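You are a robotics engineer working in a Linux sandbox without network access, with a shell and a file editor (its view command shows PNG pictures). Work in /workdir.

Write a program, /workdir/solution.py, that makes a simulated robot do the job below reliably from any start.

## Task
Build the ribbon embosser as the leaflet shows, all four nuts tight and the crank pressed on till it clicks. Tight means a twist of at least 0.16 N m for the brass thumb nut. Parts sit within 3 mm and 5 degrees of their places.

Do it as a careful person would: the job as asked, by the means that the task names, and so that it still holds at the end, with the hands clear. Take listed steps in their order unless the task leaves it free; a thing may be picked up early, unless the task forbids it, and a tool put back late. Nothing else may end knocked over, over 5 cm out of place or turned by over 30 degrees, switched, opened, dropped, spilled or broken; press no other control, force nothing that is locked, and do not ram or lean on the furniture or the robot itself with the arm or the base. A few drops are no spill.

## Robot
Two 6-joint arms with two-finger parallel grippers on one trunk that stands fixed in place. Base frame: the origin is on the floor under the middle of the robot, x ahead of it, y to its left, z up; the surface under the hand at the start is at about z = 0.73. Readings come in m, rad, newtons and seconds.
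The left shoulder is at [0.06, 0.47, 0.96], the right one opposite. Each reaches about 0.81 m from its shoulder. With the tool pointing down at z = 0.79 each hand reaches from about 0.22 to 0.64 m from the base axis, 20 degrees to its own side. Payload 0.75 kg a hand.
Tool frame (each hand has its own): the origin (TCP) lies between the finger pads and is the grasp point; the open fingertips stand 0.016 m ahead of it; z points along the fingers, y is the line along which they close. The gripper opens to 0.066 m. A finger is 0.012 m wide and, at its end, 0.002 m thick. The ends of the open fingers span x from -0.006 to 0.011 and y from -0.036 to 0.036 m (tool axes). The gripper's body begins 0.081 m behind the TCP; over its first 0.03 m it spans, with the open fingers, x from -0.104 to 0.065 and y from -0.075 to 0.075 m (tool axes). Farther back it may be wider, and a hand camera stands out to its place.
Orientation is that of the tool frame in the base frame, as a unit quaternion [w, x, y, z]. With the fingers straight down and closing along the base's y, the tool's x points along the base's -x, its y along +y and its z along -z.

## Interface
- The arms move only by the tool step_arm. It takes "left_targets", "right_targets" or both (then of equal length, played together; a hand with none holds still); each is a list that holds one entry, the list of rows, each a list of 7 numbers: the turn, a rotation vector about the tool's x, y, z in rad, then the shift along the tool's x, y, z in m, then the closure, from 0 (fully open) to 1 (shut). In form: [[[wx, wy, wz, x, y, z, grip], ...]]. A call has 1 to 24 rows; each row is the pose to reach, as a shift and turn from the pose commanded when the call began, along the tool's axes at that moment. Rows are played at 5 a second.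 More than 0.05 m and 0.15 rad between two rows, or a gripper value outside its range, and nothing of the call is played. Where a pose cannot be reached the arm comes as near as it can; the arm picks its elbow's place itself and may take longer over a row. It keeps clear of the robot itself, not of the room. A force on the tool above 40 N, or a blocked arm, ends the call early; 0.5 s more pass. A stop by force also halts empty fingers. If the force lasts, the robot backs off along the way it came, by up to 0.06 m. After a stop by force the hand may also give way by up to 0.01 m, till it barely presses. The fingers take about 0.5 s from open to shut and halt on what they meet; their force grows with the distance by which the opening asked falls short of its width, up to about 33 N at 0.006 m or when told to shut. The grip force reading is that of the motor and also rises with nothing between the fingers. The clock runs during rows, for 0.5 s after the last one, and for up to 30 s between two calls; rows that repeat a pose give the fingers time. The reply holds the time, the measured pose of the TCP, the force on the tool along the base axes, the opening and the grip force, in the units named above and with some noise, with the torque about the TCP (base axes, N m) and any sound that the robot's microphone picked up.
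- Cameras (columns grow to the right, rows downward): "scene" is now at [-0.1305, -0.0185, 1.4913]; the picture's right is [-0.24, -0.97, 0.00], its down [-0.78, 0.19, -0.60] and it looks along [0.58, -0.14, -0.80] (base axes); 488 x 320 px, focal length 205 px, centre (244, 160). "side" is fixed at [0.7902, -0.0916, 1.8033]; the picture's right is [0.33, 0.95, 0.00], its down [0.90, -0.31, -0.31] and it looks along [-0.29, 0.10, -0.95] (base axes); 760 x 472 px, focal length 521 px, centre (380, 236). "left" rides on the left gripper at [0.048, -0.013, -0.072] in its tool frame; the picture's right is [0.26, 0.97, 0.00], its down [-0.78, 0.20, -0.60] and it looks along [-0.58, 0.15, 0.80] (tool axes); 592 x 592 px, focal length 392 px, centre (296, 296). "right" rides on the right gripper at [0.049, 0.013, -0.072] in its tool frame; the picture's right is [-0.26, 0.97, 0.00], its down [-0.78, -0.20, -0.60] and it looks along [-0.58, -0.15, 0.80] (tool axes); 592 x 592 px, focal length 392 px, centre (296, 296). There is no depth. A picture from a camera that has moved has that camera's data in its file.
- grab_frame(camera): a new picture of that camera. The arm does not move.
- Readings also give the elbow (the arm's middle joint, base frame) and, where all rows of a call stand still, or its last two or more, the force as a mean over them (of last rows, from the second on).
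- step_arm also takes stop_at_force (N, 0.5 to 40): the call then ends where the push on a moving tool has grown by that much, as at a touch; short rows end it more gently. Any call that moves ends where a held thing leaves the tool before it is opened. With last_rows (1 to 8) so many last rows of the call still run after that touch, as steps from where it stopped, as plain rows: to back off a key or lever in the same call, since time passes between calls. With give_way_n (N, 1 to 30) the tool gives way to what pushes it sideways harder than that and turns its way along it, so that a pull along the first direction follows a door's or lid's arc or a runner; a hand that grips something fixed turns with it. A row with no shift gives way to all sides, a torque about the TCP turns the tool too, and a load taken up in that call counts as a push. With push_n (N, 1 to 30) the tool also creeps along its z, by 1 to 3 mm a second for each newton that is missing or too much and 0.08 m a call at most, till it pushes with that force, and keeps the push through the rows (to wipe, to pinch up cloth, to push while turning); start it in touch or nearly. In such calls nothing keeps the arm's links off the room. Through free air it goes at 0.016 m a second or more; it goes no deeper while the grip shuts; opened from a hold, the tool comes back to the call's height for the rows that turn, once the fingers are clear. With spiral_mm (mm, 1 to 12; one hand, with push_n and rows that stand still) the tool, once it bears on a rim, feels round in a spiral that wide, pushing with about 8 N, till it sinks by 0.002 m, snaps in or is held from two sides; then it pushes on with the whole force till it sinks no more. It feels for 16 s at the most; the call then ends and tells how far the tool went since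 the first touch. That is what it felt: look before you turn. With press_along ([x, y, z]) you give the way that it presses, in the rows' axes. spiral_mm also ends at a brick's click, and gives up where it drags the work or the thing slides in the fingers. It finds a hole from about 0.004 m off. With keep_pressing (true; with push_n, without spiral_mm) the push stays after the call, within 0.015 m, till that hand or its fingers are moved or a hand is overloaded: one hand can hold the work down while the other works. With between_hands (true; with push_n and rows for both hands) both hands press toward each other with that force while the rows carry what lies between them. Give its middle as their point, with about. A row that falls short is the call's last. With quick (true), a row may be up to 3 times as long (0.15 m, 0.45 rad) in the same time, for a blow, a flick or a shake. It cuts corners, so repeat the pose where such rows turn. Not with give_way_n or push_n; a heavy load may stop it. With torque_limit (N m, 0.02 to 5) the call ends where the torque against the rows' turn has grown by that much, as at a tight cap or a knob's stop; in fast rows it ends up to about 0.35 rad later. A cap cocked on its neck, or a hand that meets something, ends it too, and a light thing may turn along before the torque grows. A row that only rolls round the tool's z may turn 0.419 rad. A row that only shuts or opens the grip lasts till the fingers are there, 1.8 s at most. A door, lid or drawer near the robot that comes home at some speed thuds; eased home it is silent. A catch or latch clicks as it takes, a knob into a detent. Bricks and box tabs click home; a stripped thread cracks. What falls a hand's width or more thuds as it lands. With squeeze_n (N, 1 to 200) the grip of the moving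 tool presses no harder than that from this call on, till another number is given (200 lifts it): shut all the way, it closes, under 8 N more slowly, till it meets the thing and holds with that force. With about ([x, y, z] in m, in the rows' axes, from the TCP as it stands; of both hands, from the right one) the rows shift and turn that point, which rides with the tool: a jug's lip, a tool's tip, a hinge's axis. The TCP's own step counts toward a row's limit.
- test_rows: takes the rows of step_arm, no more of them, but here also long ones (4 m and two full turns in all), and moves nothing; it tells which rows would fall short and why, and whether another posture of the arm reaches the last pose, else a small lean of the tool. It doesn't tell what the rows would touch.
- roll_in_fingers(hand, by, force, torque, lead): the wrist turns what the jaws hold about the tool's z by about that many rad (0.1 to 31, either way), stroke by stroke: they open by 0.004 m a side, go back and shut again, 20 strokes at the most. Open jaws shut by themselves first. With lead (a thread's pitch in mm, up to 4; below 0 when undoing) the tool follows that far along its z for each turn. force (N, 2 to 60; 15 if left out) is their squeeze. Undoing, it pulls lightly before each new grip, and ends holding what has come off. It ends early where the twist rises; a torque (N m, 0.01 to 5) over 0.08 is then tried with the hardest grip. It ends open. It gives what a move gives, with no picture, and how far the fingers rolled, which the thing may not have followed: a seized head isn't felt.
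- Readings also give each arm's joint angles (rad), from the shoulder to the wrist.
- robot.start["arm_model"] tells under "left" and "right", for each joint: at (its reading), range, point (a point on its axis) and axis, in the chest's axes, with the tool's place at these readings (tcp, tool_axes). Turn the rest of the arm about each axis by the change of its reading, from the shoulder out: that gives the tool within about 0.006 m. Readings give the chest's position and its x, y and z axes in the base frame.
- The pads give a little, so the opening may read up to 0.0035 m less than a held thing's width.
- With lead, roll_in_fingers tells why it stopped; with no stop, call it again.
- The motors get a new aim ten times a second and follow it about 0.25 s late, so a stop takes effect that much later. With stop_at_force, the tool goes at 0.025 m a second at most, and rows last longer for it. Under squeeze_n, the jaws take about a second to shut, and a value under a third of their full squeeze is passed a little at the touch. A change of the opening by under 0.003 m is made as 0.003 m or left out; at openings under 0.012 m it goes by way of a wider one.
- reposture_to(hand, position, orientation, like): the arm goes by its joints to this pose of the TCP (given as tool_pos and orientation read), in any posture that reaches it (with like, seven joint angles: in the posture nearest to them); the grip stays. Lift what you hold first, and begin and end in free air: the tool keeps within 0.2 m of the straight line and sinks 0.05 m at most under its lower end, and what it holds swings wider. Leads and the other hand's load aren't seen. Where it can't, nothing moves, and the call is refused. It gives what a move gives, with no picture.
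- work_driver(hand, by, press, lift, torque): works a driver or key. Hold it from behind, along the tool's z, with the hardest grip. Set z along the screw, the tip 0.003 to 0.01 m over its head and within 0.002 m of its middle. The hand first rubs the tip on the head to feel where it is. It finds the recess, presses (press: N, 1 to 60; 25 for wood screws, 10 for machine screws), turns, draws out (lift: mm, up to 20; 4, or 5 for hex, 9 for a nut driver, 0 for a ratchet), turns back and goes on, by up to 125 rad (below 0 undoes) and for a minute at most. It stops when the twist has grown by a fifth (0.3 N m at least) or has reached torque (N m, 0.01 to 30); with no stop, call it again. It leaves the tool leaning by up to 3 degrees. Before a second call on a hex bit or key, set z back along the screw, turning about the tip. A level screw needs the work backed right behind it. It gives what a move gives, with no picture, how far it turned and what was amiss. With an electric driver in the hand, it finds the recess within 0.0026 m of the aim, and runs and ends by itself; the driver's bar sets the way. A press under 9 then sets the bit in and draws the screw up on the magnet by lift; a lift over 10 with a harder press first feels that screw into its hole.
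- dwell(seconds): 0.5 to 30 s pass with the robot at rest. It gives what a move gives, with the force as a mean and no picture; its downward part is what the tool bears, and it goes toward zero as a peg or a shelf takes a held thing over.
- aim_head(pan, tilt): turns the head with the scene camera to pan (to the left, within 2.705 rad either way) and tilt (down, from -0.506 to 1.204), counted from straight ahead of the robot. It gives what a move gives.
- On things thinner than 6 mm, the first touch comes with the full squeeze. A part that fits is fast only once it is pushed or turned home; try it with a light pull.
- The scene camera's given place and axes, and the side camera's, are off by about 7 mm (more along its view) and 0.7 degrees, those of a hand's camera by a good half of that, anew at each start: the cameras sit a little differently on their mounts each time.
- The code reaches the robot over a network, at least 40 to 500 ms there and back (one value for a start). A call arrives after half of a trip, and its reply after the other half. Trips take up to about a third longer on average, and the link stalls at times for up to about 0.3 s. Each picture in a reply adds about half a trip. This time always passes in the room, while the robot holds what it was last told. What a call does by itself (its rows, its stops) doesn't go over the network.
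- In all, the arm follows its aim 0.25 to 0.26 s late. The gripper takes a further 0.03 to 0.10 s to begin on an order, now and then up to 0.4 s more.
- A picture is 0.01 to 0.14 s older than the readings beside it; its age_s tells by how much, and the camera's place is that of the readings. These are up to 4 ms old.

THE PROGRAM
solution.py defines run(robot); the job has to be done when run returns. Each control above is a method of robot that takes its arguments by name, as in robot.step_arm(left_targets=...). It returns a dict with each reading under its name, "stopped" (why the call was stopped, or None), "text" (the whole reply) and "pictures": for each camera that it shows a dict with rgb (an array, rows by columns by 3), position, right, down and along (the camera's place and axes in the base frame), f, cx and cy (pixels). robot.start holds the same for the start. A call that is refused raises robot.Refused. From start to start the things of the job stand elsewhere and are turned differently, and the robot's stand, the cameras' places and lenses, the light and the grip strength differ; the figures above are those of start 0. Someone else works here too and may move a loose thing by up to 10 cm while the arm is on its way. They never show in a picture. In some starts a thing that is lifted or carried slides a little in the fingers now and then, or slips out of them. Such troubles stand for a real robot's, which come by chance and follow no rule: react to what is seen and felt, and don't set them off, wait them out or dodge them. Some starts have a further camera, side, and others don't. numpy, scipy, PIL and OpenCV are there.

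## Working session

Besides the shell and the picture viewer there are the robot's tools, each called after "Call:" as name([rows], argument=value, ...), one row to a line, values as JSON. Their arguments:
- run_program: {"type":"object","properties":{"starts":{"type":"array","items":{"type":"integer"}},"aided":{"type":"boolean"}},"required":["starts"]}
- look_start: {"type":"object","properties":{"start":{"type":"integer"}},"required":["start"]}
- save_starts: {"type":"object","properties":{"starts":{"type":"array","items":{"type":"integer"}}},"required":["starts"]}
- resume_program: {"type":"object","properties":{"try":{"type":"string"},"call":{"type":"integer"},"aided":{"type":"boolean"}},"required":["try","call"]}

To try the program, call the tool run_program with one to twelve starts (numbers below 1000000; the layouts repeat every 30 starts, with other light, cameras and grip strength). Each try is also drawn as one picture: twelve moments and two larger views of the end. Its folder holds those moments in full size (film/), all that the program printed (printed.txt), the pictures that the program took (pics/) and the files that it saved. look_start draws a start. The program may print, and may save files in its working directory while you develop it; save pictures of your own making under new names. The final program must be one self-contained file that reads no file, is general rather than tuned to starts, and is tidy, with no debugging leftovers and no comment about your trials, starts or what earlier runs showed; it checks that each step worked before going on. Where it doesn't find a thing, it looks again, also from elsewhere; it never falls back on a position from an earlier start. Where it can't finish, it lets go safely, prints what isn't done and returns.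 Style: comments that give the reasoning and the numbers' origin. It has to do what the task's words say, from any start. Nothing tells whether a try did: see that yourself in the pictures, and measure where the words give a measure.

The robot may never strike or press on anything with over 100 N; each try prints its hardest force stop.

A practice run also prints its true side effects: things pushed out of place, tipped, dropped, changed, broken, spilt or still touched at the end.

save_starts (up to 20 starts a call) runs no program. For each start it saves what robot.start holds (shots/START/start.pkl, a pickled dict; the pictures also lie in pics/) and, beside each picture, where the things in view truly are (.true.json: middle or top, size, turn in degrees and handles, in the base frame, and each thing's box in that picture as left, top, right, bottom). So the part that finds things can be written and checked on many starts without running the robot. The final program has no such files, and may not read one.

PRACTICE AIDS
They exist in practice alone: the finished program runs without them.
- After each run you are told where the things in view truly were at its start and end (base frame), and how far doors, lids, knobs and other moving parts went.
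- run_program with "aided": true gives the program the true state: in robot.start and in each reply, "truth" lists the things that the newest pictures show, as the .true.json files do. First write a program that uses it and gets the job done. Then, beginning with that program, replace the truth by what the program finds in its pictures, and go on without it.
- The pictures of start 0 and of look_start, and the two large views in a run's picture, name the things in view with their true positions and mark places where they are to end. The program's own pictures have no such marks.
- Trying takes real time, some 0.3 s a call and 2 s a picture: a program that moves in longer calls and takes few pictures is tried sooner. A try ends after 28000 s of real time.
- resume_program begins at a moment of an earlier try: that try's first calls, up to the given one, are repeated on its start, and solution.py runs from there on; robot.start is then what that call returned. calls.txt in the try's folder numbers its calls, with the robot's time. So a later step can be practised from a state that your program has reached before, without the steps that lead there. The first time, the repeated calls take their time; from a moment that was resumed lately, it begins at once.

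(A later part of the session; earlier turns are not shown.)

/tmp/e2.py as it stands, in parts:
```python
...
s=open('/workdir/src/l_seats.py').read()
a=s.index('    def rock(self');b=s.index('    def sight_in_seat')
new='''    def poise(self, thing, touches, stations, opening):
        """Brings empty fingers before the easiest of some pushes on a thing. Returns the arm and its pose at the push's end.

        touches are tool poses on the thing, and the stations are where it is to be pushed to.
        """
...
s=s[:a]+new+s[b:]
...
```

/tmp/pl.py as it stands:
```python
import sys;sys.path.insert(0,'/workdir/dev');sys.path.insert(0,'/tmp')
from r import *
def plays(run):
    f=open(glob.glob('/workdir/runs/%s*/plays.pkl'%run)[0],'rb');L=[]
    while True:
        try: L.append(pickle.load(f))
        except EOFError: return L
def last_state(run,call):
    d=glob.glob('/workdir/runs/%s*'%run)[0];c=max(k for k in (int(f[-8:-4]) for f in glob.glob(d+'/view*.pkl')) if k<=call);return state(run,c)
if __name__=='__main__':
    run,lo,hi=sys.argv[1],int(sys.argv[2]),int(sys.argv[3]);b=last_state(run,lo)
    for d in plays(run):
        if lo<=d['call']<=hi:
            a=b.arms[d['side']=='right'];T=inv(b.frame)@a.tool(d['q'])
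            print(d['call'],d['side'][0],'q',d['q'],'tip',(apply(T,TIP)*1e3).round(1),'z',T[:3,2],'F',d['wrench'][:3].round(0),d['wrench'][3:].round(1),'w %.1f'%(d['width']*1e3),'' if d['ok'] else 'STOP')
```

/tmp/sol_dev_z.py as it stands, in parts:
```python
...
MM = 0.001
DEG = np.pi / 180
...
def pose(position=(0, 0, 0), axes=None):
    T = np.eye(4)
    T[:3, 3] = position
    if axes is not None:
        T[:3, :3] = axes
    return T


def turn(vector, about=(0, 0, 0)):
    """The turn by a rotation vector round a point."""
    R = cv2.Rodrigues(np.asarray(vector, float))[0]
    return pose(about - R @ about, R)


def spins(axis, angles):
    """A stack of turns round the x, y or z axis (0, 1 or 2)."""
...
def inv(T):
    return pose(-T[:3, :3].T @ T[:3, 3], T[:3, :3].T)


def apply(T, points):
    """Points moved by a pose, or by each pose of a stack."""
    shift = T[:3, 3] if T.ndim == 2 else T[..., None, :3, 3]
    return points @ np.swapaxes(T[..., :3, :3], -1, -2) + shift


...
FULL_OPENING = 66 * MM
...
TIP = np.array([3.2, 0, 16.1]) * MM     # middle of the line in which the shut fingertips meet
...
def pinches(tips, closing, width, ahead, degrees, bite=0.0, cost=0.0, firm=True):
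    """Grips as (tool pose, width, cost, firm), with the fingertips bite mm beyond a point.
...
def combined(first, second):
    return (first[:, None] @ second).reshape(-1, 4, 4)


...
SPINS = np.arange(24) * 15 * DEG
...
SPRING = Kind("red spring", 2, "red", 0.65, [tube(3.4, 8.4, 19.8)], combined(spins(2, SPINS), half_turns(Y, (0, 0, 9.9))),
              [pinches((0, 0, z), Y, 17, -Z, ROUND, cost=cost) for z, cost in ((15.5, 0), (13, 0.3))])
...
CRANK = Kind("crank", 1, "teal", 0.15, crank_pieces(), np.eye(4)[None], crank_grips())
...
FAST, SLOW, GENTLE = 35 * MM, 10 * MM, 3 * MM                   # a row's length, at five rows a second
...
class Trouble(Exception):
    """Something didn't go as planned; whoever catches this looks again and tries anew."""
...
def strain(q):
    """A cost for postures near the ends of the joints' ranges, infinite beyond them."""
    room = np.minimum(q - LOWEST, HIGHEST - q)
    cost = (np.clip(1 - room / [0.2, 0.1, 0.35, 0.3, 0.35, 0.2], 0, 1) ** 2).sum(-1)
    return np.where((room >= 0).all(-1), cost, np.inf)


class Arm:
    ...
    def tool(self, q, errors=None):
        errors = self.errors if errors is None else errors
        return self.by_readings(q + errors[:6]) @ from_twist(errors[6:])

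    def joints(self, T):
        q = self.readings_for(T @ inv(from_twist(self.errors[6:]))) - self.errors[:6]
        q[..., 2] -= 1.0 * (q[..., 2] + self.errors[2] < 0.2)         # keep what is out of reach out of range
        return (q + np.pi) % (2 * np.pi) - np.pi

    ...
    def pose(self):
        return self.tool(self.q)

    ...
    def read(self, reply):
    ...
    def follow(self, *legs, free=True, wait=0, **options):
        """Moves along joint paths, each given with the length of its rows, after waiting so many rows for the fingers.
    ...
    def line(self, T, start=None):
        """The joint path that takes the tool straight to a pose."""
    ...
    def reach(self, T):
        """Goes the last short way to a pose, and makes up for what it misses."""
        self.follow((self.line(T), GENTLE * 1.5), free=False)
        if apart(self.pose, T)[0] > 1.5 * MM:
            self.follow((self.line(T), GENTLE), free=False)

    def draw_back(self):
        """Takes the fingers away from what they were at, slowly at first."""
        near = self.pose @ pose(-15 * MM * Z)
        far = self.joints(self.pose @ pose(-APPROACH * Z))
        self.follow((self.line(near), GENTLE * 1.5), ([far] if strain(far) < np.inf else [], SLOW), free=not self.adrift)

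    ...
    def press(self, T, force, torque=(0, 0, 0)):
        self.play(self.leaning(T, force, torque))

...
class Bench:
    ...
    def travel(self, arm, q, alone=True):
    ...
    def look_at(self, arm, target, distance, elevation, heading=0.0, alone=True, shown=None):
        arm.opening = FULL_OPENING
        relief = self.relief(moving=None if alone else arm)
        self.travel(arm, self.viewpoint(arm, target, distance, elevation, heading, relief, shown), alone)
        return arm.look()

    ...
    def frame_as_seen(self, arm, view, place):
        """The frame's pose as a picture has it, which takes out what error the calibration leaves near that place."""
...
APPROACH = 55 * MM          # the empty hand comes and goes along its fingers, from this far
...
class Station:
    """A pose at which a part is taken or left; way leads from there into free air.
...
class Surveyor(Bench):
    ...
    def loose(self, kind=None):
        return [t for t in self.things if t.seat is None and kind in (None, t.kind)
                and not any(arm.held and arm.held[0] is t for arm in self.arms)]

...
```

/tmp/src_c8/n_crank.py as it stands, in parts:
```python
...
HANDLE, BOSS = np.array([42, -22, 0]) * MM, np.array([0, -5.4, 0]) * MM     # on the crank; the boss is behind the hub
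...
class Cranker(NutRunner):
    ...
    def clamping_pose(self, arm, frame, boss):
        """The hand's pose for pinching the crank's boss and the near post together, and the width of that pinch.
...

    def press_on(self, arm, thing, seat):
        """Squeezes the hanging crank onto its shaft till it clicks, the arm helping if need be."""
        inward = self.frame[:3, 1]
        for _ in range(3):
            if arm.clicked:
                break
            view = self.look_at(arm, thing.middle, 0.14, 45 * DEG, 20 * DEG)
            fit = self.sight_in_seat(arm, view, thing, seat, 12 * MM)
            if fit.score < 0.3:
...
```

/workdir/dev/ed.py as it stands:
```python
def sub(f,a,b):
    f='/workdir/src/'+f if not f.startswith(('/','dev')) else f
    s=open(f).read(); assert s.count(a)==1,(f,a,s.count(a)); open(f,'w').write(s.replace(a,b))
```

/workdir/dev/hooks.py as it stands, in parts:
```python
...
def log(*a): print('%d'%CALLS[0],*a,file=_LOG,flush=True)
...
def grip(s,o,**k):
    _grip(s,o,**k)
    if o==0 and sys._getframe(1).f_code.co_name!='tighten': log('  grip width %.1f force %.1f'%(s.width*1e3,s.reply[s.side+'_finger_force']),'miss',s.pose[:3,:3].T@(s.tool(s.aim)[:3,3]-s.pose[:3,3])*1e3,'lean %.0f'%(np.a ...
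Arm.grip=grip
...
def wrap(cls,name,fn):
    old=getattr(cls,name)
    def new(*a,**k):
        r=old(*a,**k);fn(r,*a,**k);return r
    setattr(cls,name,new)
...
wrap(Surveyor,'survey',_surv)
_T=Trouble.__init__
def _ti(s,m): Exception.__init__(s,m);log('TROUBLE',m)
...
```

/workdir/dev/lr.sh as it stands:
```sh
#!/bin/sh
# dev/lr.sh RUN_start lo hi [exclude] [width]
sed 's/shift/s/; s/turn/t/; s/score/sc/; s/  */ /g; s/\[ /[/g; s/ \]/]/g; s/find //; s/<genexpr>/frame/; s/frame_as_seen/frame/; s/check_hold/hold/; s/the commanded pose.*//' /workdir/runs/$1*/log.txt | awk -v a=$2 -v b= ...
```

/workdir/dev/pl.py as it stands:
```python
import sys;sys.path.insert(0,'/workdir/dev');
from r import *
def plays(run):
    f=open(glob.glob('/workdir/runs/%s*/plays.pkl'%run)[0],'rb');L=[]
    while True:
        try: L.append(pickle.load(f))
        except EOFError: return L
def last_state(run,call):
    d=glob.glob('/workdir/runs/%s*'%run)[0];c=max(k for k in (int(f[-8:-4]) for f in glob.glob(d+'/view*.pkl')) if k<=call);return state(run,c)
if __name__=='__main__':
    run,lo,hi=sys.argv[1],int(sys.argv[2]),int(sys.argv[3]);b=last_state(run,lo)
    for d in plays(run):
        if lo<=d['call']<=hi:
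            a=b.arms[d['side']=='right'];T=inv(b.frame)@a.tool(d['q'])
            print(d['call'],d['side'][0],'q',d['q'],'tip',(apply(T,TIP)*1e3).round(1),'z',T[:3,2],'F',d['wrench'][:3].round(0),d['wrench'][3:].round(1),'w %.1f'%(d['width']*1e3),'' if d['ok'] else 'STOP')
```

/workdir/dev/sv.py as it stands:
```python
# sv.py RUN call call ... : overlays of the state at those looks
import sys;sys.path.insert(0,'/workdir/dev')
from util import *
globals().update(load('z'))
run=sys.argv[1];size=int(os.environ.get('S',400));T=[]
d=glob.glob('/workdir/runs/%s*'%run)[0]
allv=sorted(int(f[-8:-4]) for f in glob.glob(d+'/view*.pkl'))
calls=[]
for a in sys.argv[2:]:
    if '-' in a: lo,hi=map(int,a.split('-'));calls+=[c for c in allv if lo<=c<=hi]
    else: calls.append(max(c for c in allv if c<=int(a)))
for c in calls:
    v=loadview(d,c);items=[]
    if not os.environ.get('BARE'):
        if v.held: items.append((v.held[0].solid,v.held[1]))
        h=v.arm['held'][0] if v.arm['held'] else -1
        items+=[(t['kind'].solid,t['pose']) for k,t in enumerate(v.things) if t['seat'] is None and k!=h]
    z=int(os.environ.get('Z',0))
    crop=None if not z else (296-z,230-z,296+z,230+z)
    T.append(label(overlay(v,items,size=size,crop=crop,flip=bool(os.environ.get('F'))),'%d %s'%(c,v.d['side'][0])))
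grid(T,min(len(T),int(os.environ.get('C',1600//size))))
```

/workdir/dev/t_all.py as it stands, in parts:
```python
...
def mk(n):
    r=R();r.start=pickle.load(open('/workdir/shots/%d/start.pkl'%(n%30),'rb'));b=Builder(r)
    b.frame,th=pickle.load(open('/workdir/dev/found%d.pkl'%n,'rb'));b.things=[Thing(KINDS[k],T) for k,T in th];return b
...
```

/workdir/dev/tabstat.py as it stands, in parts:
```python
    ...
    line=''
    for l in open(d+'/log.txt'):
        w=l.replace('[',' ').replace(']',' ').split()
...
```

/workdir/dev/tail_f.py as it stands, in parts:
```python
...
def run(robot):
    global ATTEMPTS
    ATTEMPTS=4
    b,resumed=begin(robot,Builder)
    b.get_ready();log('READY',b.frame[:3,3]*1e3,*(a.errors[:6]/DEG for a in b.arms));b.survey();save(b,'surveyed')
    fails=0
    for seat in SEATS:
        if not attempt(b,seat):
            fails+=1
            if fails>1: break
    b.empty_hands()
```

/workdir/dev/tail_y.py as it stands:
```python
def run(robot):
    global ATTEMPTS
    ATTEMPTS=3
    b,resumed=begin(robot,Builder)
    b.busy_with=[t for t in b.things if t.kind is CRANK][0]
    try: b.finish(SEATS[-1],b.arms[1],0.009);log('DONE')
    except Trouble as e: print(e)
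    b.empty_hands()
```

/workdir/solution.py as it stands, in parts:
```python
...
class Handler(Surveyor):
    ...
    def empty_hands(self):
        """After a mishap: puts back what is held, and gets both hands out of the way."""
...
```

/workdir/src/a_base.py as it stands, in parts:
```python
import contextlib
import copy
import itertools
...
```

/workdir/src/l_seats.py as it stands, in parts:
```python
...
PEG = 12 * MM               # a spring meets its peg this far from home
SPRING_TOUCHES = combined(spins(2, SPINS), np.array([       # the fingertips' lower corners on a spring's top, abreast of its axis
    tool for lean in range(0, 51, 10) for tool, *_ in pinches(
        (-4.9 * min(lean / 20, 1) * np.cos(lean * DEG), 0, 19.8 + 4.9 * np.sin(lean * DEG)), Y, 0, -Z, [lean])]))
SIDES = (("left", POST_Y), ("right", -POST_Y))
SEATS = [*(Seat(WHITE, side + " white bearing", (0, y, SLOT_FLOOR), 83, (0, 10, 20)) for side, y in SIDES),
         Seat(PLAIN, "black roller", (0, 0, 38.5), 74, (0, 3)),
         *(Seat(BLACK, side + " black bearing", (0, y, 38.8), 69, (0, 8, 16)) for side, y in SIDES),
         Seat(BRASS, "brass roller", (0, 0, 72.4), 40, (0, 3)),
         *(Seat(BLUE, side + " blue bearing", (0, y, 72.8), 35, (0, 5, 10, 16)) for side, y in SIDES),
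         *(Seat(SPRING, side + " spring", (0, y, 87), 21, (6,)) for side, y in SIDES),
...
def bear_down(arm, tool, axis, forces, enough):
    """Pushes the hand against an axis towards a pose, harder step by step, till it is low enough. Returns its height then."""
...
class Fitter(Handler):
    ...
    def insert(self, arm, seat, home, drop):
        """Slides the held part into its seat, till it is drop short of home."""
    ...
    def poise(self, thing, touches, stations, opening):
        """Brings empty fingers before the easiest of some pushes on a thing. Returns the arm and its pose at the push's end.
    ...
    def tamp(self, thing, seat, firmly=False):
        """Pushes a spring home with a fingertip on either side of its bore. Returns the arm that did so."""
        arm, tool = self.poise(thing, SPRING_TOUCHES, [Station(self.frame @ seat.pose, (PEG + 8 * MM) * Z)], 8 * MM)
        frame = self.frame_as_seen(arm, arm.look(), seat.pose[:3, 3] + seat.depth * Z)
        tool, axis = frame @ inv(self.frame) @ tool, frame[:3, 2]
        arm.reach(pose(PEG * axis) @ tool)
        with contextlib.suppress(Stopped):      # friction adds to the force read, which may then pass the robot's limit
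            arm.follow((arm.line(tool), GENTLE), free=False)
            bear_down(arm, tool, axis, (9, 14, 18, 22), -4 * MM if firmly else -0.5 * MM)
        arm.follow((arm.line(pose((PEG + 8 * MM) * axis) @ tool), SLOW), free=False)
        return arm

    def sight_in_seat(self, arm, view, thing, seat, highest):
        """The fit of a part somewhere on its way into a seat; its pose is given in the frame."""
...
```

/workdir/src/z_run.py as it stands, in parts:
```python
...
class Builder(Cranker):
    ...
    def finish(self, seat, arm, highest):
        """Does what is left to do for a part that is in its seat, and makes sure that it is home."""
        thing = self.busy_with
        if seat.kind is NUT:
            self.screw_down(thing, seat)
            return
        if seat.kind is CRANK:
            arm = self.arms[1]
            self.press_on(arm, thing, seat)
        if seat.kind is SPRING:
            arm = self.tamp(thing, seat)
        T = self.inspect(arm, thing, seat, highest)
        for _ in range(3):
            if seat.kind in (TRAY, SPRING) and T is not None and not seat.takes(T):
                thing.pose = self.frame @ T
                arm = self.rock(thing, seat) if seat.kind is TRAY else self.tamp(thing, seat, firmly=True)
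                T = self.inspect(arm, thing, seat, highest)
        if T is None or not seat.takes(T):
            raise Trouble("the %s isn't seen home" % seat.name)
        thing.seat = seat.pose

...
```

Call:
resume_program(try="031_start317", call=1072)

```text
start 317: the program ran to its end; ended at 2996 s after 35 calls; force stops 0; side effects: none; picture: runs/032_start317/film.png
truly, at the start (base frame, m): white lower bearing middle [0.376, 0.243, 0.746], turned -64.0 degrees; black middle bearing middle [0.538, 0.348, 0.742], turned -62.0 degrees; blue upper bearing middle [0.493, -0.145, 0.752], turned -75.0 degrees; red buffer spring middle [0.461, 0.274, 0.749], turned 66.0 degrees; bridge bar middle [0.412, -0.045, 0.744], turned -90.0 degrees; feed table middle [0.707, -0.368, 0.755], turned 104.0 degrees; white lower bearing middle [0.361, 0.005, 0.746], turned 24.0 degrees; black middle bearing middle [0.365, 0.183, 0.756], turned -108.0 degrees; blue upper bearing middle [0.476, 0.2, 0.752], turned -154.0 degrees; red buffer spring middle [0.455, -0.133, 0.749], turned 90.0 degrees; bridge bar middle [0.443, 0.092, 0.744], turned -52.0 degrees; feed table middle [0.599, -0.39, 0.755], turned 95.0 degrees; black plain roller middle [0.551, 0.212, 0.756], turned 0.0 degrees; brass pattern roller middle [0.636, 0.201, 0.756], turned 0.0 degrees; brass thumb nut middle [0.536, -0.33, 0.739], turned 127.0 degrees; brass thumb nut middle [0.41, -0.284, 0.745], turned 16.0 degrees
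truly, at the end (base frame, m): white lower bearing middle [0.559, 0.064, 0.772], turned 90.0 degrees; black middle bearing middle [0.56, -0.061, 0.796], turned -89.0 degrees; blue upper bearing middle [0.56, -0.061, 0.826], turned -89.0 degrees; red buffer spring middle [0.559, 0.064, 0.837], turned -135.0 degrees; feed table middle [0.513, 0.001, 0.776], turned -90.0 degrees; white lower bearing middle [0.559, -0.061, 0.772], turned -89.0 degrees; black middle bearing middle [0.559, 0.064, 0.796], turned 90.0 degrees; blue upper bearing middle [0.559, 0.064, 0.826], turned -90.0 degrees; red buffer spring middle [0.56, -0.061, 0.837], turned -42.0 degrees; bridge bar middle [0.56, -0.06, 0.853], turned -90.0 degrees; feed table middle [0.606, 0.002, 0.776], turned 89.0 degrees; black plain roller middle [0.559, 0.001, 0.778], turned 0.0 degrees; brass pattern roller middle [0.559, -0.008, 0.812], turned 1.0 degrees; brass thumb nut middle [0.535, 0.063, 0.865], turned 178.0 degrees; brass thumb nut middle [0.535, -0.061, 0.865], turned -66.0 degrees; brass thumb nut middle [0.583, -0.061, 0.865], turned -72.0 degrees
the crank doesn't click
```

```bash
cd /workdir; dev/lr.sh 032_start317 1072 1120 "zzz" 170; python3 dev/pl.py 032_start317 1072 1110 | cut -c1-200
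```

```text
1074 frame sc 0.43 n 695 s [1.32 -0.44 -0.09] t [-0. -0.04 -0.03]
1074 HOME? 0.64 n 363 [0.5 -4.76 -5.01] [11.81 -5.65 -2.54]
1074 frame sc 0.43 n 695 s [1.32 -0.44 -0.09] t [-0. -0.04 -0.03]
1086 frame sc 0.34 n 646 s [1.91 1.78 0.68] t [0.03 0. -0.01]
1086 HOME? 0.65 n 362 [2.46 -6.23 -5.23] [11.11 -5.05 0.3]
1086 frame sc 0.34 n 646 s [1.91 1.78 0.68] t [0.03 0. -0.01]
1096 frame sc 0.35 n 619 s [2. 1.86 0.65] t [0.03 -0. -0.01]
1096 HOME? 0.65 n 360 [7.68 -7.98 -3.35] [7.15 -7.68 7.36]
1096 frame sc 0.35 n 619 s [2. 1.86 0.65] t [0.03 -0. -0.01]
1105 TROUBLE the crank doesn't clickTraceback (most recent call last):
  File "/workdir/dev/pl.py", line 11, in <module>
    run,lo,hi=sys.argv[1],int(sys.argv[2]),int(sys.argv[3]);b=last_state(run,lo)
                                                              ~~~~~~~~~~^^^^^^^^
  File "/workdir/dev/pl.py", line 9, in last_state
    d=glob.glob('/workdir/runs/%s*'%run)[0];c=max(k for k in (int(f[-8:-4]) for f in glob.glob(d+'/view*.pkl')) if k<=call);return state(run,c)
                                              ~~~^^^^^^^^^^^^^^^^^^^^^^^^^^^^^^^^^^^^^^^^^^^^^^^^^^^^^^^^^^^^^^^^^^^^^^^^^^
ValueError: max() iterable argument is empty
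```

```bash
cd /workdir; export OMP_NUM_THREADS=1; python3 dev/pl.py 032_start317 1074 1110 | cut -c1-200; S=520 python3 dev/sv.py 032_start317 1074,1086,1096 2>&1 | tail -2; ls runs/032_start317 runs/032_start317/film
```

```text
1076 r q [ 0.76  0.49  2.01 -2.23  0.39 -0.63] tip [ -42.5 -173.3   93.9] z [ 0.78  0.22 -0.59] F [-7. -5.  5.] [ 0.  -0.2 -0.2] w 65.9 
1077 r q [ 0.74  0.57  1.92 -2.24  0.37 -0.63] tip [ -19.7 -167.3   79.2] z [ 0.78  0.21 -0.59] F [-7. -6.  3.] [ 0.  -0.2 -0.1] w 65.9 
1078 r q [ 0.72  0.67  1.81 -2.25  0.36 -0.64] tip [   4.3 -159.    62.8] z [ 0.79  0.21 -0.58] F [-8. -7.  4.] [-0.1 -0.2 -0. ] w 65.9 
1079 r q [ 0.72  0.67  1.81 -2.27  0.36 -0.62] tip [   5.4 -159.1   63.5] z [ 0.79  0.22 -0.58] F [-6. -5.  4.] [ 0.1 -0.  -0.1] w 65.9 
1080 r q [ 0.73  0.69  1.77 -2.18  0.36 -0.69] tip [   8.1 -151.4   62. ] z [ 0.79  0.2  -0.58] F [ -9. -10.   6.] [0.1 0.1 0.2] w 65.5 
1081 r q [ 0.72  0.67  1.81 -2.25  0.36 -0.63] tip [   4.1 -159.4   62.2] z [ 0.79  0.21 -0.58] F [ 9.  9. -9.] [ 0.   0.  -0.1] w 65.9 
1082 r q [ 0.72  0.67  1.81 -2.25  0.36 -0.64] tip [   4.3 -159.9   62.6] z [ 0.79  0.21 -0.58] F [ 1.  3. -8.] [ 0.  -0.2 -0.1] w 65.9 
1083 r q [ 0.77  0.5   2.   -2.22  0.39 -0.64] tip [ -40.5 -172.5   92.3] z [ 0.78  0.21 -0.59] F [ 8.  7. -9.] [0.  0.2 0.2] w 65.9 
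1085 r q [ 0.36  0.77  1.61  1.49  0.77 -0.09] tip [ -15.1 -138.8   70.3] z [ 0.21  0.84 -0.5 ] F [-9. -3.  5.] [ 0.1  0.1 -0. ] w 65.9 
1088 r q [ 0.76  0.51  1.98 -2.21  0.39 -0.64] tip [ -35.9 -170.1   94.7] z [ 0.79  0.21 -0.58] F [1. 1. 4.] [0.  0.3 0. ] w 65.9 
1089 r q [ 0.74  0.58  1.9  -2.25  0.37 -0.62] tip [ -16.3 -164.7   80.3] z [ 0.79  0.22 -0.58] F [-8. -6.  4.] [-0.  -0.2 -0.1] w 65.9 
1090 r q [ 0.72  0.67  1.8  -2.25  0.35 -0.65] tip [   8.  -157.3   65.4] z [ 0.79  0.22 -0.58] F [-8. -6.  5.] [-0.  -0.3 -0.1] w 65.9 
1091 r q [ 0.73  0.69  1.75 -2.15  0.37 -0.73] tip [  13.  -151.3   65.8] z [ 0.8   0.2  -0.57] F [-14. -14.  10.] [ 0.2 -0.   0.4] w 64.7 
1092 r q [ 0.72  0.67  1.79 -2.25  0.36 -0.64] tip [   8.6 -157.2   65.7] z [ 0.79  0.21 -0.57] F [  8.   8. -10.] [ 0.  -0.2 -0.2] w 65.9 
1093 r q [ 0.77  0.5   1.98 -2.19  0.39 -0.66] tip [ -34.8 -168.7   97.9] z [ 0.79  0.21 -0.57] F [ 9.  8. -7.] [-0.   0.2  0.2] w 65.9 
1095 r q [ 0.36  0.78  1.61  1.48  0.77 -0.08] tip [ -14.1 -141.7   69.4] z [ 0.2   0.84 -0.5 ] F [-8. -3.  5.] [0.1 0.  0.2] w 65.9 
1098 r q [ 0.76  0.51  1.97 -2.2   0.39 -0.66] tip [ -32.3 -169.    98. ] z [ 0.79  0.21 -0.57] F [2. 2. 4.] [0.  0.3 0. ] w 65.9 
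1099 r q [ 0.74  0.58  1.89 -2.22  0.36 -0.66] tip [ -12.8 -164.2   81.7] z [ 0.79  0.21 -0.58] F [-8. -6.  4.] [-0.  -0.2 -0.1] w 65.9 
1100 r q [ 0.71  0.67  1.78 -2.23  0.35 -0.67] tip [  11.4 -156.6   65.4] z [ 0.79  0.21 -0.58] F [-8. -6.  6.] [ 0. -0.  0.] w 65.9 
1101 r q [ 0.71  0.67  1.78 -2.23  0.35 -0.67] tip [  12.3 -157.7   65.6] z [ 0.79  0.21 -0.58] F [-3. -4. -1.] [-0.   0.   0.1] w 65.9 
1102 r q [ 0.73  0.69  1.75 -2.12  0.35 -0.77] tip [  12.9 -151.2   63.4] z [ 0.79  0.2  -0.58] F [-27. -21.  17.] [ 0.6 -0.1  0.7] w 64.0 
1103 r q [ 0.71  0.68  1.78 -2.21  0.35 -0.68] tip [  11.6 -157.2   65.1] z [ 0.79  0.21 -0.58] F [ 9.  8. -9.] [0.  0.2 0. ] w 65.9 
1104 r q [ 0.71  0.68  1.78 -2.23  0.36 -0.66] tip [  11.5 -157.2   65.7] z [ 0.79  0.21 -0.57] F [ 9.  8. -8.] [0.1 0.3 0. ] w 65.9 
1105 r q [ 0.76  0.51  1.97 -2.19  0.39 -0.66] tip [ -31.4 -169.7   97.5] z [ 0.79  0.21 -0.57] F [ 9.  6. -8.] [-0.   0.2  0.2] w 65.9 
1107 r q [ 0.08 -0.35  2.03 -0.08  1.42  0.08] tip [-245.1 -456.3  276.7] z [-0.01  0.   -1.  ] F [9. 2. 2.] [-0.1 -0.3  0. ] w 65.9 
                                                 ~~~^^^
ValueError: invalid literal for int() with base 10: '1074,1086,1096'
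runs/032_start317:
calls.txt
film
film.png
log.txt
pics
plays.pkl
printed.txt
solution.py
view1074.pkl
view1086.pkl
view1096.pkl

runs/032_start317/film:
00_0s.png
01_51s.png
02_160s.png
03_277s.png
04_435s.png
05_673s.png
06_1026s.png
07_1269s.png
08_1563s.png
09_1927s.png
10_2633s.png
11_2996s.png
```

```bash
cd /workdir; export OMP_NUM_THREADS=1; S=520 python3 dev/sv.py 032_start317 1074 1086 1096 2>&1 | tail -2
```

```text
(no output)
```

View /tmp/a.png

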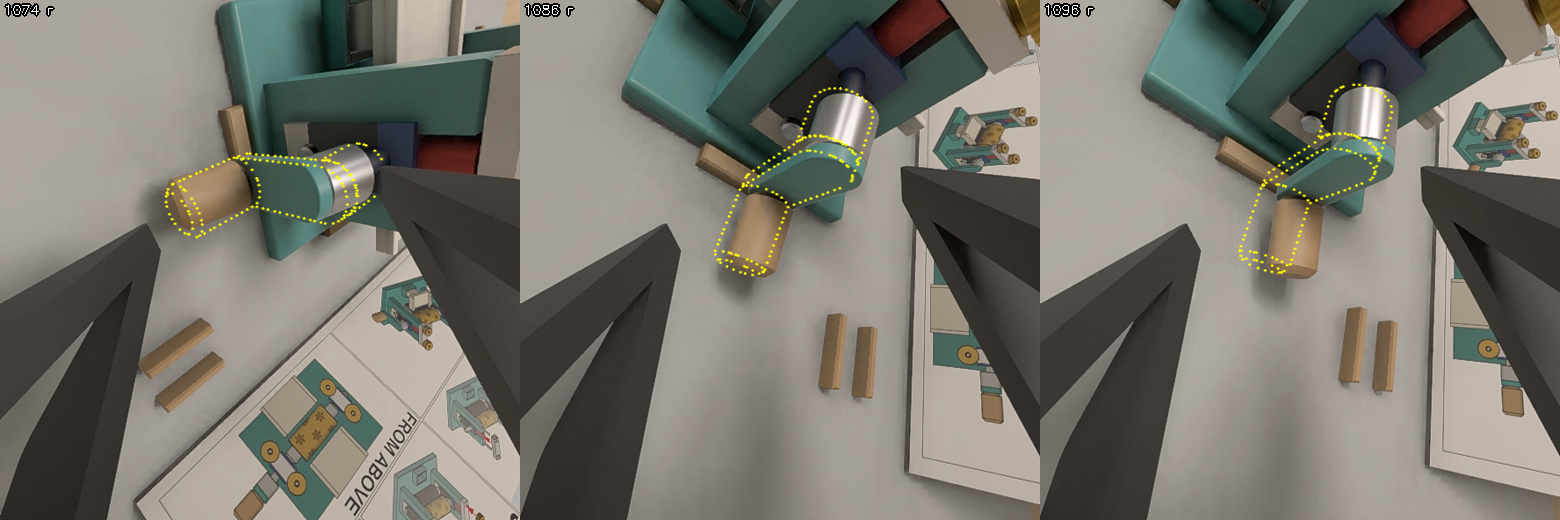

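```bash
cd /workdir; export OMP_NUM_THREADS=1; cat > /tmp/t4.py <<'EOF'
import sys;sys.path.insert(0,'/workdir/dev')
from pl import *
for run in sorted(glob.glob('/workdir/runs/031_start*')):
    r=os.path.basename(run);L=open(run+'/log.txt').read().split('\n');P=plays(r)
    for l in L:
        if 'grip width' in l and 20<float(l.split()[3])<23 and float(l.split()[5])<10:
            c=int(l.split()[0]);b=last_state(r,c);a=b.arms[1];s=r[-3:]
            for d in P:
                if c-1<=d['call']<=c+4 and d['side']=='right':
                    T=inv(b.frame)@a.tool(d['q']);A=inv(b.frame)@a.tool(d['aim'])
                    s+=' | %s m%s'%((apply(T,TIP)*1e3).round().astype(int),((apply(T,TIP)-apply(A,TIP))*1e3).round().astype(int))
            print(s.replace('  ',' '))
EOF
python3 /tmp/t4.py
```

```text
300 | [ 42 -125  77] m[ 1 -3 0] | [ 43 -124  77] m[ 1 -3 0] | [  8 -132  25] m[ 8 -7 -2] | [  3 -129  27] m[ 3 -6 -1] | [  3 -128  27] m[ 2 -4 0] | [  1 -121  28] m[1 2 1]
302 | [ 44 -121  71] m[ 1 -3 1] | [ 44 -120  70] m[ 1 -2 0] | [  5 -128  26] m[ 4 -7 -2] | [  5 -126  28] m[ 4 -7 0] | [  5 -125  27] m[ 4 -6 -1] | [  1 -120  27] m[ 0 0 -1]
305 | [ 38 -121  56] m[ 0 -2 0] | [ 38 -121  56] m[ 0 -1 0] | [ -1 -125  25] m[ 0 -4 -3] | [ -1 -122  27] m[ 0 -3 -1] | [  0 -122  27] m[ 1 -2 -1] | [  0 -120  28] m[1 0 0]
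306 | [ 42 -122  63] m[ 2 -4 0] | [ 42 -120  63] m[ 2 -2 -1] | [  1 -125  25] m[ 1 -3 -4] | [  2 -121  29] m[ 2 -1 0] | [  1 -121  28] m[ 1 0 -1] | [ -1 -120  28] m[-1 1 -1]
313 | [ 42 -125  78] m[ 1 -2 0] | [ 42 -124  78] m[ 1 -2 0] | [  3 -128  27] m[ 3 -3 -1] | [  2 -128  28] m[ 1 -5 0] | [  3 -127  30] m[ 2 -4 1] | [  3 -123  32] m[2 0 3]
317 | [ 44 -123  77] m[ 1 -3 -1] | [ 44 -123  77] m[ 1 -3 -1] | [  9 -132  26] m[ 7 -9 -2] | [  9 -131  27] m[ 6 -10  0] | [ 10 -130  29] m[ 8 -8 1] | [  2 -120  29] m[0 2 2]
317 | [ 43 -121  76] m[0 0 0] | [ 43 -121  76] m[ 0 0 -1] | [  2 -125  24] m[ 2 -4 -3] | [  2 -124  26] m[ 2 -5 -1] | [  3 -124  27] m[ 2 -5 1] | [  1 -118  30] m[1 2 3]
326 | [ 40 -127  56] m[ 2 -3 1] | [ 40 -127  56] m[ 2 -3 1] | [  2 -131  27] m[ 1 -4 -2] | [  1 -131  28] m[ 0 -5 -1] | [  1 -131  27] m[ 0 -5 -1] | [ -1 -126  28] m[-2 0 0]
```

```bash
cd /workdir; cat > /tmp/e6.py <<'EOF'
import sys;sys.path.insert(0,'/workdir/dev')
from ed import sub
sub('l_seats.py','''SPRING_TOUCHES = combined(spins(2, SPINS), np.array([       # the fingertips' lower corners on a spring's top, abreast of its axis
    tool for lean in range(0, 51, 10) for tool, *_ in pinches(
        (-4.9 * min(lean / 20, 1) * np.cos(lean * DEG), 0, 19.8 + 4.9 * np.sin(lean * DEG)), Y, 0, -Z, [lean])]))
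''','''TOUCHES = combined(spins(2, SPINS), np.array([      # for pushing along -z, with the fingertips' leading corners abreast of the origin
    tool for lean in range(0, 51, 10) for tool, *_ in pinches(
        (-4.9 * min(lean / 20, 1) * np.cos(lean * DEG), 0, 4.9 * np.sin(lean * DEG)), Y, 0, -Z, [lean])]))
''')
sub('l_seats.py','''        arm, tool = self.poise(thing, SPRING_TOUCHES, [Station(self.frame @ seat.pose, (PEG + 8 * MM) * Z)], 8 * MM)
''','''        top = Station(self.frame @ seat.pose @ pose(19.8 * MM * Z), (PEG + 8 * MM) * Z)
        arm, tool = self.poise(thing, TOUCHES, [top], 8 * MM)
''')
sub('l_seats.py','''arm.follow((arm.line(pose((PEG + 8 * MM) * axis) @ tool), SLOW), free=False)''','''arm.follow((arm.line(pose(top.way) @ tool), SLOW), free=False)''')
s=open('/workdir/src/n_crank.py').read()
a=s.index('    def press_on(self')
s=s[:a]+'''    def nudge(self, thing, spot):
        """Pushes a crank that is too far out for the clamp along its shaft, till that spot on its boss is nearly home.

        The spot is just above the shaft's axis, so that the drooping hub is lifted rather than wedged.
        """
        outward = -self.frame[:3, 1]
        station = Station(spot @ turn(90 * DEG * X), 22 * MM * outward)
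        arm, tool = self.poise(thing, TOUCHES, [station], 0)
        arm.follow((arm.line(pose(4 * MM * outward) @ tool), GENTLE), free=False)
        bear_down(arm, tool, outward, (3, 6, 9), 3.5 * MM)
        arm.follow((arm.line(pose(station.way) @ tool), SLOW), free=False)

    def press_on(self, arm, thing, seat):
        """Squeezes the hanging crank onto its shaft till it clicks, the arm helping if need be."""
        inward = self.frame[:3, 1]
        for _ in range(4):
            if arm.clicked:
                break
            view = self.look_at(arm, thing.middle, 0.14, 45 * DEG, 20 * DEG)
            fit = self.sight_in_seat(arm, view, thing, seat, 12 * MM)
            if fit.score < 0.4:
                raise Trouble("the crank isn't seen on its shaft")
            frame, thing.pose = self.frame_as_seen(arm, view, seat.pose[:3, 3]), self.frame @ fit.pose
            tool, width = self.clamping_pose(arm, frame, apply(fit.pose, BOSS))
            if width > FULL_OPENING - 5 * MM:
                self.nudge(thing, frame @ pose(seat.pose[:3, 3] + BOSS + 1 * MM * Z))
                continue
            self.travel(arm, arm.joints(tool @ pose(-APPROACH * Z)))
            arm.follow((arm.line(tool @ pose(-30 * MM * Z)), SLOW))
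            arm.reach(tool)
            arm.grip(0)
            for force in (0, 5, 10):        # more, and the robot takes its arm for blocked
                if not arm.clicked:
                    arm.press(arm.pose, force * inward)
            arm.press(arm.pose, 0 * inward)
            arm.grip(FULL_OPENING)
            arm.reach(tool)
            arm.draw_back()
        if not arm.clicked:
            raise Trouble("the crank doesn't click")
'''
open('/workdir/src/n_crank.py','w').write(s)
EOF
python3 /tmp/e6.py; dev/build.sh dev/hooks.py dev/tail_b.py dev/tail_y.py; export OMP_NUM_THREADS=1
cat > /tmp/t5.py <<'EOF'
import sys;sys.path.insert(0,'/workdir/dev')
from t_all import *
for n in (0,22,27,35,66,103,137,170,206,238,249):
    b=mk(n);out=[];t0=time.time()
    b.park=lambda *a:None;b.travel=lambda *a:None
    for a in b.arms: a.reach=lambda T:None
    for seat in SEATS:
        if not b.loose(seat.kind): continue
        t=b.loose(seat.kind)[0];t.seat=seat.pose
        if seat.kind in (SPRING,CRANK):
            st=Station(b.frame @ seat.pose @ pose(19.8 * MM * Z), (PEG + 8 * MM) * Z) if seat.kind is SPRING else Station(b.frame@pose(seat.pose[:3,3]+BOSS+MM*Z)@turn(90*DEG*X),-.022*b.frame[:3,1])
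            t0=time.time()
            try: a,tool=b.poise(t,TOUCHES,[st],.008*(seat.kind is SPRING));out.append('%s z%s y%s s%.2f %.1fs'%(a.side[0],tool[:3,2],tool[:3,1].round(1),strain(a.joints(tool)),time.time()-t0))
            except Trouble as e: out.append('FAIL')
    print(n,(b.frame[:2,3]*1e3).round(),' | '.join(out),flush=True)
EOF
python3 /tmp/t5.py
```

```text
built 2492 lines
0 [562.  -3.] l z[ 0.5  -0.   -0.86] y[-0. -1.  0.] s0.00 0.1s | r z[ 0.5  -0.   -0.86] y[-0. -1.  0.] s0.00 0.1s | r z[ 0.01  0.64 -0.77] y[ 1. -0.  0.] s0.00 0.1s
22 [558.  50.] l z[ 0.34 -0.   -0.94] y[-0.  1. -0.] s0.00 0.1s | r z[ 0.77 -0.   -0.64] y[-0.  1. -0.] s0.00 0.1s
27 [ 557. -150.] r z[ 0.5   0.   -0.87] y[-0.  1.  0.] s0.00 0.1s | r z[-0.  0. -1.] y[ 0. -1. -0.] s0.00 0.3s | r z[-0.    0.64 -0.77] y[ 1.  0. -0.] s0.00 0.1s
35 [457.  -4.] l z[ 0.17 -0.   -0.99] y[-0. -1. -0.] s0.00 0.3s | r z[ 0.17 -0.   -0.99] y[-0. -1. -0.] s0.00 0.3s | r z[ 0.01  0.64 -0.77] y[ 1. -0. -0.] s0.00 0.1s
66 [460.  -2.] l z[ 0.18 -0.   -0.98] y[-0. -1.  0.] s0.00 0.3s | r z[ 0.18 -0.   -0.98] y[-0. -1.  0.] s0.00 0.3s | r z[ 0.01  0.64 -0.77] y[ 1. -0.  0.] s0.00 0.1s
103 [560. -46.] l z[ 0.77  0.01 -0.64] y[-0.  1. -0.] s0.00 0.1s | r z[ 0.34  0.   -0.94] y[-0.  1. -0.] s0.00 0.1s | r z[-0.01  0.64 -0.77] y[ 1.  0. -0.] s0.00 0.1s
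137 [554.  -4.] l z[ 0.5  -0.   -0.86] y[-0. -1. -0.] s0.00 0.1s | r z[ 0.5  -0.   -0.86] y[-0. -1. -0.] s0.00 0.1s | r z[ 0.01  0.64 -0.77] y[ 1. -0.  0.] s0.00 0.1s
170 [514. -47.] l z[ 0.5   0.   -0.87] y[ 0. -1. -0.] s0.00 0.1s | r z[ 0.18  0.   -0.98] y[-0.  1.  0.] s0.00 0.2s | r z[-0.    0.64 -0.77] y[1. 0. 0.] s0.00 0.1s
206 [457.  -4.] l z[ 0.17 -0.   -0.98] y[-0. -1. -0.] s0.00 0.3s | r z[ 0.17 -0.   -0.98] y[-0. -1. -0.] s0.00 0.3s | r z[ 0.    0.64 -0.77] y[ 1. -0.  0.] s0.00 0.1s
238 [561. -98.] r z[ 0.64  0.   -0.77] y[ 0. -1.  0.] s0.00 0.1s | r z[ 0.17 -0.   -0.98] y[ 0. -1.  0.] s0.00 0.2s | r z[-0.    0.64 -0.77] y[1. 0. 0.] s0.00 0.1s
249 [466. -44.] l z[ 0.34  0.01 -0.94] y[-0.  1.  0.] s0.00 0.2s | r z[ 0.  0. -1.] y[ 0. -1. -0.] s0.00 0.3s | r z[-0.01  0.64 -0.76] y[1. 0. 0.] s0.00 0.2s
```

Call:
resume_program(try="031_start317", call=1072)

```text
start 317: the program ran to its end; ended at 2949 s after 24 calls; force stops 0; side effects: none; picture: runs/033_start317/film.png
truly, at the start (base frame, m): white lower bearing middle [0.376, 0.243, 0.746], turned -64.0 degrees; black middle bearing middle [0.538, 0.348, 0.742], turned -62.0 degrees; blue upper bearing middle [0.493, -0.145, 0.752], turned -75.0 degrees; red buffer spring middle [0.461, 0.274, 0.749], turned 66.0 degrees; bridge bar middle [0.412, -0.045, 0.744], turned -90.0 degrees; feed table middle [0.707, -0.368, 0.755], turned 104.0 degrees; white lower bearing middle [0.361, 0.005, 0.746], turned 24.0 degrees; black middle bearing middle [0.365, 0.183, 0.756], turned -108.0 degrees; blue upper bearing middle [0.476, 0.2, 0.752], turned -154.0 degrees; red buffer spring middle [0.455, -0.133, 0.749], turned 90.0 degrees; bridge bar middle [0.443, 0.092, 0.744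], turned -52.0 degrees; feed table middle [0.599, -0.39, 0.755], turned 95.0 degrees; black plain roller middle [0.551, 0.212, 0.756], turned 0.0 degrees; brass pattern roller middle [0.636, 0.201, 0.756], turned 0.0 degrees; brass thumb nut middle [0.536, -0.33, 0.739], turned 127.0 degrees; brass thumb nut middle [0.41, -0.284, 0.745], turned 16.0 degrees
truly, at the end (base frame, m): black middle bearing middle [0.559, -0.061, 0.796], turned -91.0 degrees; blue upper bearing middle [0.559, -0.061, 0.826], turned -91.0 degrees; bridge bar middle [0.56, 0.062, 0.853], turned -90.0 degrees; feed table middle [0.513, 0.001, 0.776], turned -90.0 degrees; black middle bearing middle [0.559, 0.063, 0.796], turned 90.0 degrees; blue upper bearing middle [0.559, 0.063, 0.826], turned -90.0 degrees; bridge bar middle [0.56, -0.061, 0.853], turned -90.0 degrees; feed table middle [0.605, 0.001, 0.776], turned 89.0 degrees; black plain roller middle [0.559, 0.001, 0.778], turned 0.0 degrees; brass pattern roller middle [0.559, -0.009, 0.812], turned -1.0 degrees; brass thumb nut middle [0.535, 0.063, 0.865], turned 179.0 degrees; brass thumb nut middle [0.535, -0.061, 0.865], turned -66.0 degrees; brass thumb nut middle [0.583, -0.061, 0.865], turned -71.0 degrees; brass thumb nut middle [0.583, 0.063, 0.865], turned -167.0 degrees; embosser crank middle [0.558, -0.108, 0.791], turned 4.0 degrees
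```

```bash
cd /workdir; export OMP_NUM_THREADS=1; dev/lr.sh 033_start317 1072 1120 "zzz" 170; python3 dev/pl.py 033_start317 1074 1110 | cut -c1-200
```

```text
1074 frame sc 0.44 n 701 s [1.37 -0.64 -0.13] t [0. -0.03 -0.03]
1074 HOME? 0.63 n 357 [0.52 -4.78 -5.1] [11.8 -5.65 -2.49]
1074 frame sc 0.44 n 701 s [1.37 -0.64 -0.13] t [0. -0.03 -0.03]
1078 press [0. 3. 0.] tip [-1.53 -109.33 67.12] w 0.0 [17.2 6.2 -4.1] [-0.16 0.15 0.18]
1079 press [-0. -0. -0.] tip [-1.76 -109.71 67.39] w 0.0 [-7.4 -3.2 -0.7] [0.05 -0.17 -0.19]
1082 frame sc 0.44 n 663 s [1.54 1.52 0.17] t [0.01 -0.03 -0.]
1082 HOME? 0.67 n 374 [-1.55 -2.02 -1.66] [1.92 -0.05 0.01]
1082 frame sc 0.44 n 663 s [1.54 1.52 0.17] t [0.01 -0.03 -0.]
1088 TEXT step_arm None ['heard: snap']
1088 grip width 54.2 force 26.4 miss [0.86 2.39 -0.23] lean 55
1089 press [0. 0. 0.] tip [-13.04 -76.51 67.22] w 53.8 [0.6 0.9 -2.6] [-0.16 -0.06 -0.17]
1094 frame sc 0.42 n 623 s [1.3 1.36 0.09] t [-0.01 -0.02 -0.02]
1094 HOME? 0.68 n 288 [-1.1 0.42 1.04] [0.09 -0.65 -1.34]
1094 DONE
1075 r q [0.42 0.85 1.22 0.74 0.9  1.54] tip [  -0.3 -130.    69.8] z [ 0.    0.65 -0.76] F [-13.  -6.   4.] [-0.1  0.2  0.2] w 0.0 
1076 r q [0.42 0.86 1.2  0.73 0.91 1.55] tip [   0.8 -129.8   69.3] z [-0.    0.64 -0.77] F [-16.  -6.   3.] [ 0.1 -0.2 -0.2] w 0.0 
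1077 r q [0.45 0.88 1.15 0.71 0.91 1.61] tip [   3.6 -115.    69.3] z [ 0.    0.64 -0.77] F [-13.  -8.   4.] [ 0.  -0.1 -0.1] w 0.0 
1078 r q [0.46 0.88 1.16 0.72 0.9  1.59] tip [  -1.5 -109.3   67.1] z [-0.01  0.64 -0.77] F [17.  6. -4.] [-0.2  0.2  0.2] w 0.0 
1079 r q [0.46 0.88 1.16 0.72 0.9  1.6 ] tip [  -1.8 -109.7   67.4] z [-0.01  0.64 -0.77] F [-7. -3. -1.] [ 0.  -0.2 -0.2] w 0.0 
1080 r q [0.42 0.86 1.2  0.73 0.91 1.55] tip [   2.2 -130.6   69.6] z [ 0.    0.64 -0.77] F [17.  8. -7.] [-0.1 -0.2 -0. ] w 0.0 
1081 r q [ 0.38  0.88  1.19  0.81  1.02 -0.17] tip [  -7.2 -141.1   70.5] z [-0.08  0.7  -0.71] F [-13.  -5.   3.] [-0.2 -0.2 -0. ] w 65.9 
1084 r q [ 0.94  0.58  1.81 -1.82  0.45 -0.94] tip [-59.8 -91.2  97.9] z [ 0.78  0.22 -0.58] F [-7. -7.  4.] [ 0.  -0.1 -0.2] w 65.9 
1085 r q [ 0.91  0.66  1.72 -1.83  0.44 -0.96] tip [-38.7 -85.2  82.7] z [ 0.78  0.22 -0.58] F [-7. -8.  5.] [-0.1 -0.2 -0.2] w 65.9 
1086 r q [ 0.88  0.75  1.6  -1.81  0.41 -0.99] tip [-12.8 -79.   66.1] z [ 0.79  0.21 -0.58] F [-8. -8.  5.] [-0.1 -0.2 -0.1] w 65.9 
1087 r q [ 0.88  0.75  1.6  -1.83  0.41 -0.97] tip [-12.1 -78.   66.7] z [ 0.79  0.22 -0.58] F [-3. -2.  1.] [0.1 0.1 0. ] w 65.9 
1088 r q [ 0.88  0.75  1.6  -1.83  0.41 -0.96] tip [-12.9 -76.5  67.2] z [ 0.79  0.22 -0.57] F [ 0.  0. -1.] [-0.   0.1 -0.2] w 54.2 
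1089 r q [ 0.88  0.75  1.6  -1.83  0.42 -0.96] tip [-13.  -76.5  67.2] z [ 0.79  0.22 -0.57] F [ 1.  1. -3.] [-0.2 -0.1 -0.2] w 53.8 
1090 r q [ 0.88  0.75  1.6  -1.84  0.41 -0.96] tip [-13.3 -75.3  67.2] z [ 0.79  0.22 -0.57] F [ 1.  3. -2.] [ 0.  -0.1 -0.2] w 65.9 
1091 r q [ 0.88  0.75  1.61 -1.82  0.42 -0.97] tip [-13.8 -78.9  65.4] z [ 0.79  0.21 -0.58] F [ 8. 10. -9.] [-0.   0.2  0.2] w 65.9 
1092 r q [ 0.88  0.75  1.61 -1.81  0.42 -0.99] tip [-12.7 -79.6  66.6] z [ 0.79  0.21 -0.58] F [-1. -0. -6.] [-0.1 -0.2 -0.1] w 65.9 
1093 r q [ 0.93  0.59  1.79 -1.79  0.45 -0.95] tip [-56.4 -92.3  97.1] z [ 0.78  0.21 -0.59] F [ 7. 10. -7.] [-0.  -0.  -0.1] w 65.9 
1096 r q [ 0.09 -0.35  2.03 -0.08  1.42  0.08] tip [-243.8 -456.4  276.4] z [-0.01  0.   -1.  ] F [10.  2.  3.] [-0.1  0.1  0. ] w 65.9 
```

```bash
cd /workdir; cat > /tmp/e7.py <<'EOF'
import sys;sys.path.insert(0,'/workdir/dev')
from ed import sub
sub('a_base.py','import contextlib\n','''"""Builds the ribbon embosser as its leaflet shows.

The readings put the hands some degrees off, so each arm first calibrates itself and its camera on
the embosser's frame. The hand cameras then find the parts, by fitting the edges of their known
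shapes to the pictures. Each part is fetched, set down and gripped anew if need be, felt into its
seat and looked at there. Whatever goes wrong raises Trouble, after which the robot empties its
hands, looks again and tries anew.

Lengths are in m and angles in rad, unless a comment says mm or degrees.
"""

import contextlib
''')
sub('z_run.py','''    for _ in range(3):
        with contextlib.suppress(Trouble, robot.Refused):
            builder.empty_hands()
            break
''','''    for _ in range(0 if builder.frame is None else 3):      # without the frame, nothing has been touched
        with contextlib.suppress(Trouble, robot.Refused):
            builder.empty_hands()
            break
''')
sub('dev/tail_f.py','''    global ATTEMPTS
    ATTEMPTS=4
''','')
sub('dev/tail_f.py','if fails>1: break','break')
sub('dev/hooks.py',"_T=Trouble.__init__","wrap(Surveyor,'follow_mat',lambda r,b,*a: log('MAT',b.frame[:3,3]*1e3,b.frame_in_doubt))\nwrap(Fitter,'poise',lambda r,b,t,*a: log('POISE',t.kind.name,r[0].side,r[1][:3,2]))\nwrap(Handler,'sidestep',lambda r,b,a: r and log('SIDESTEP',r*1e3))\n_T=Trouble.__init__")
EOF
python3 /tmp/e7.py; dev/build.sh; python3 -m pyflakes solution.py 2>/dev/null | head; dev/build.sh dev/hooks.py dev/tail_b.py dev/tail_f.py; cat dev/tail_f.py; cp -r src /tmp/src_c9
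```

```text
built 2389 lines
built 2514 lines
def attempt(b,seat):
    try: b.fill(seat);log('DONE',seat.name,'t %.0f'%b.robot.last['clock']);return True
    except Trouble as e:
        print('FAILED',e);log('FAILED',seat.name)
        with contextlib.suppress(Trouble,b.robot.Refused): b.empty_hands()
        b.busy_with=None
    finally: save(b,'job')
def run(robot):
    b,resumed=begin(robot,Builder)
    b.get_ready();log('READY',b.frame[:3,3]*1e3,*(a.errors[:6]/DEG for a in b.arms));b.survey();save(b,'surveyed')
    fails=0
    for seat in SEATS:
        if not attempt(b,seat):
            fails+=1
            break
    b.empty_hands()
```

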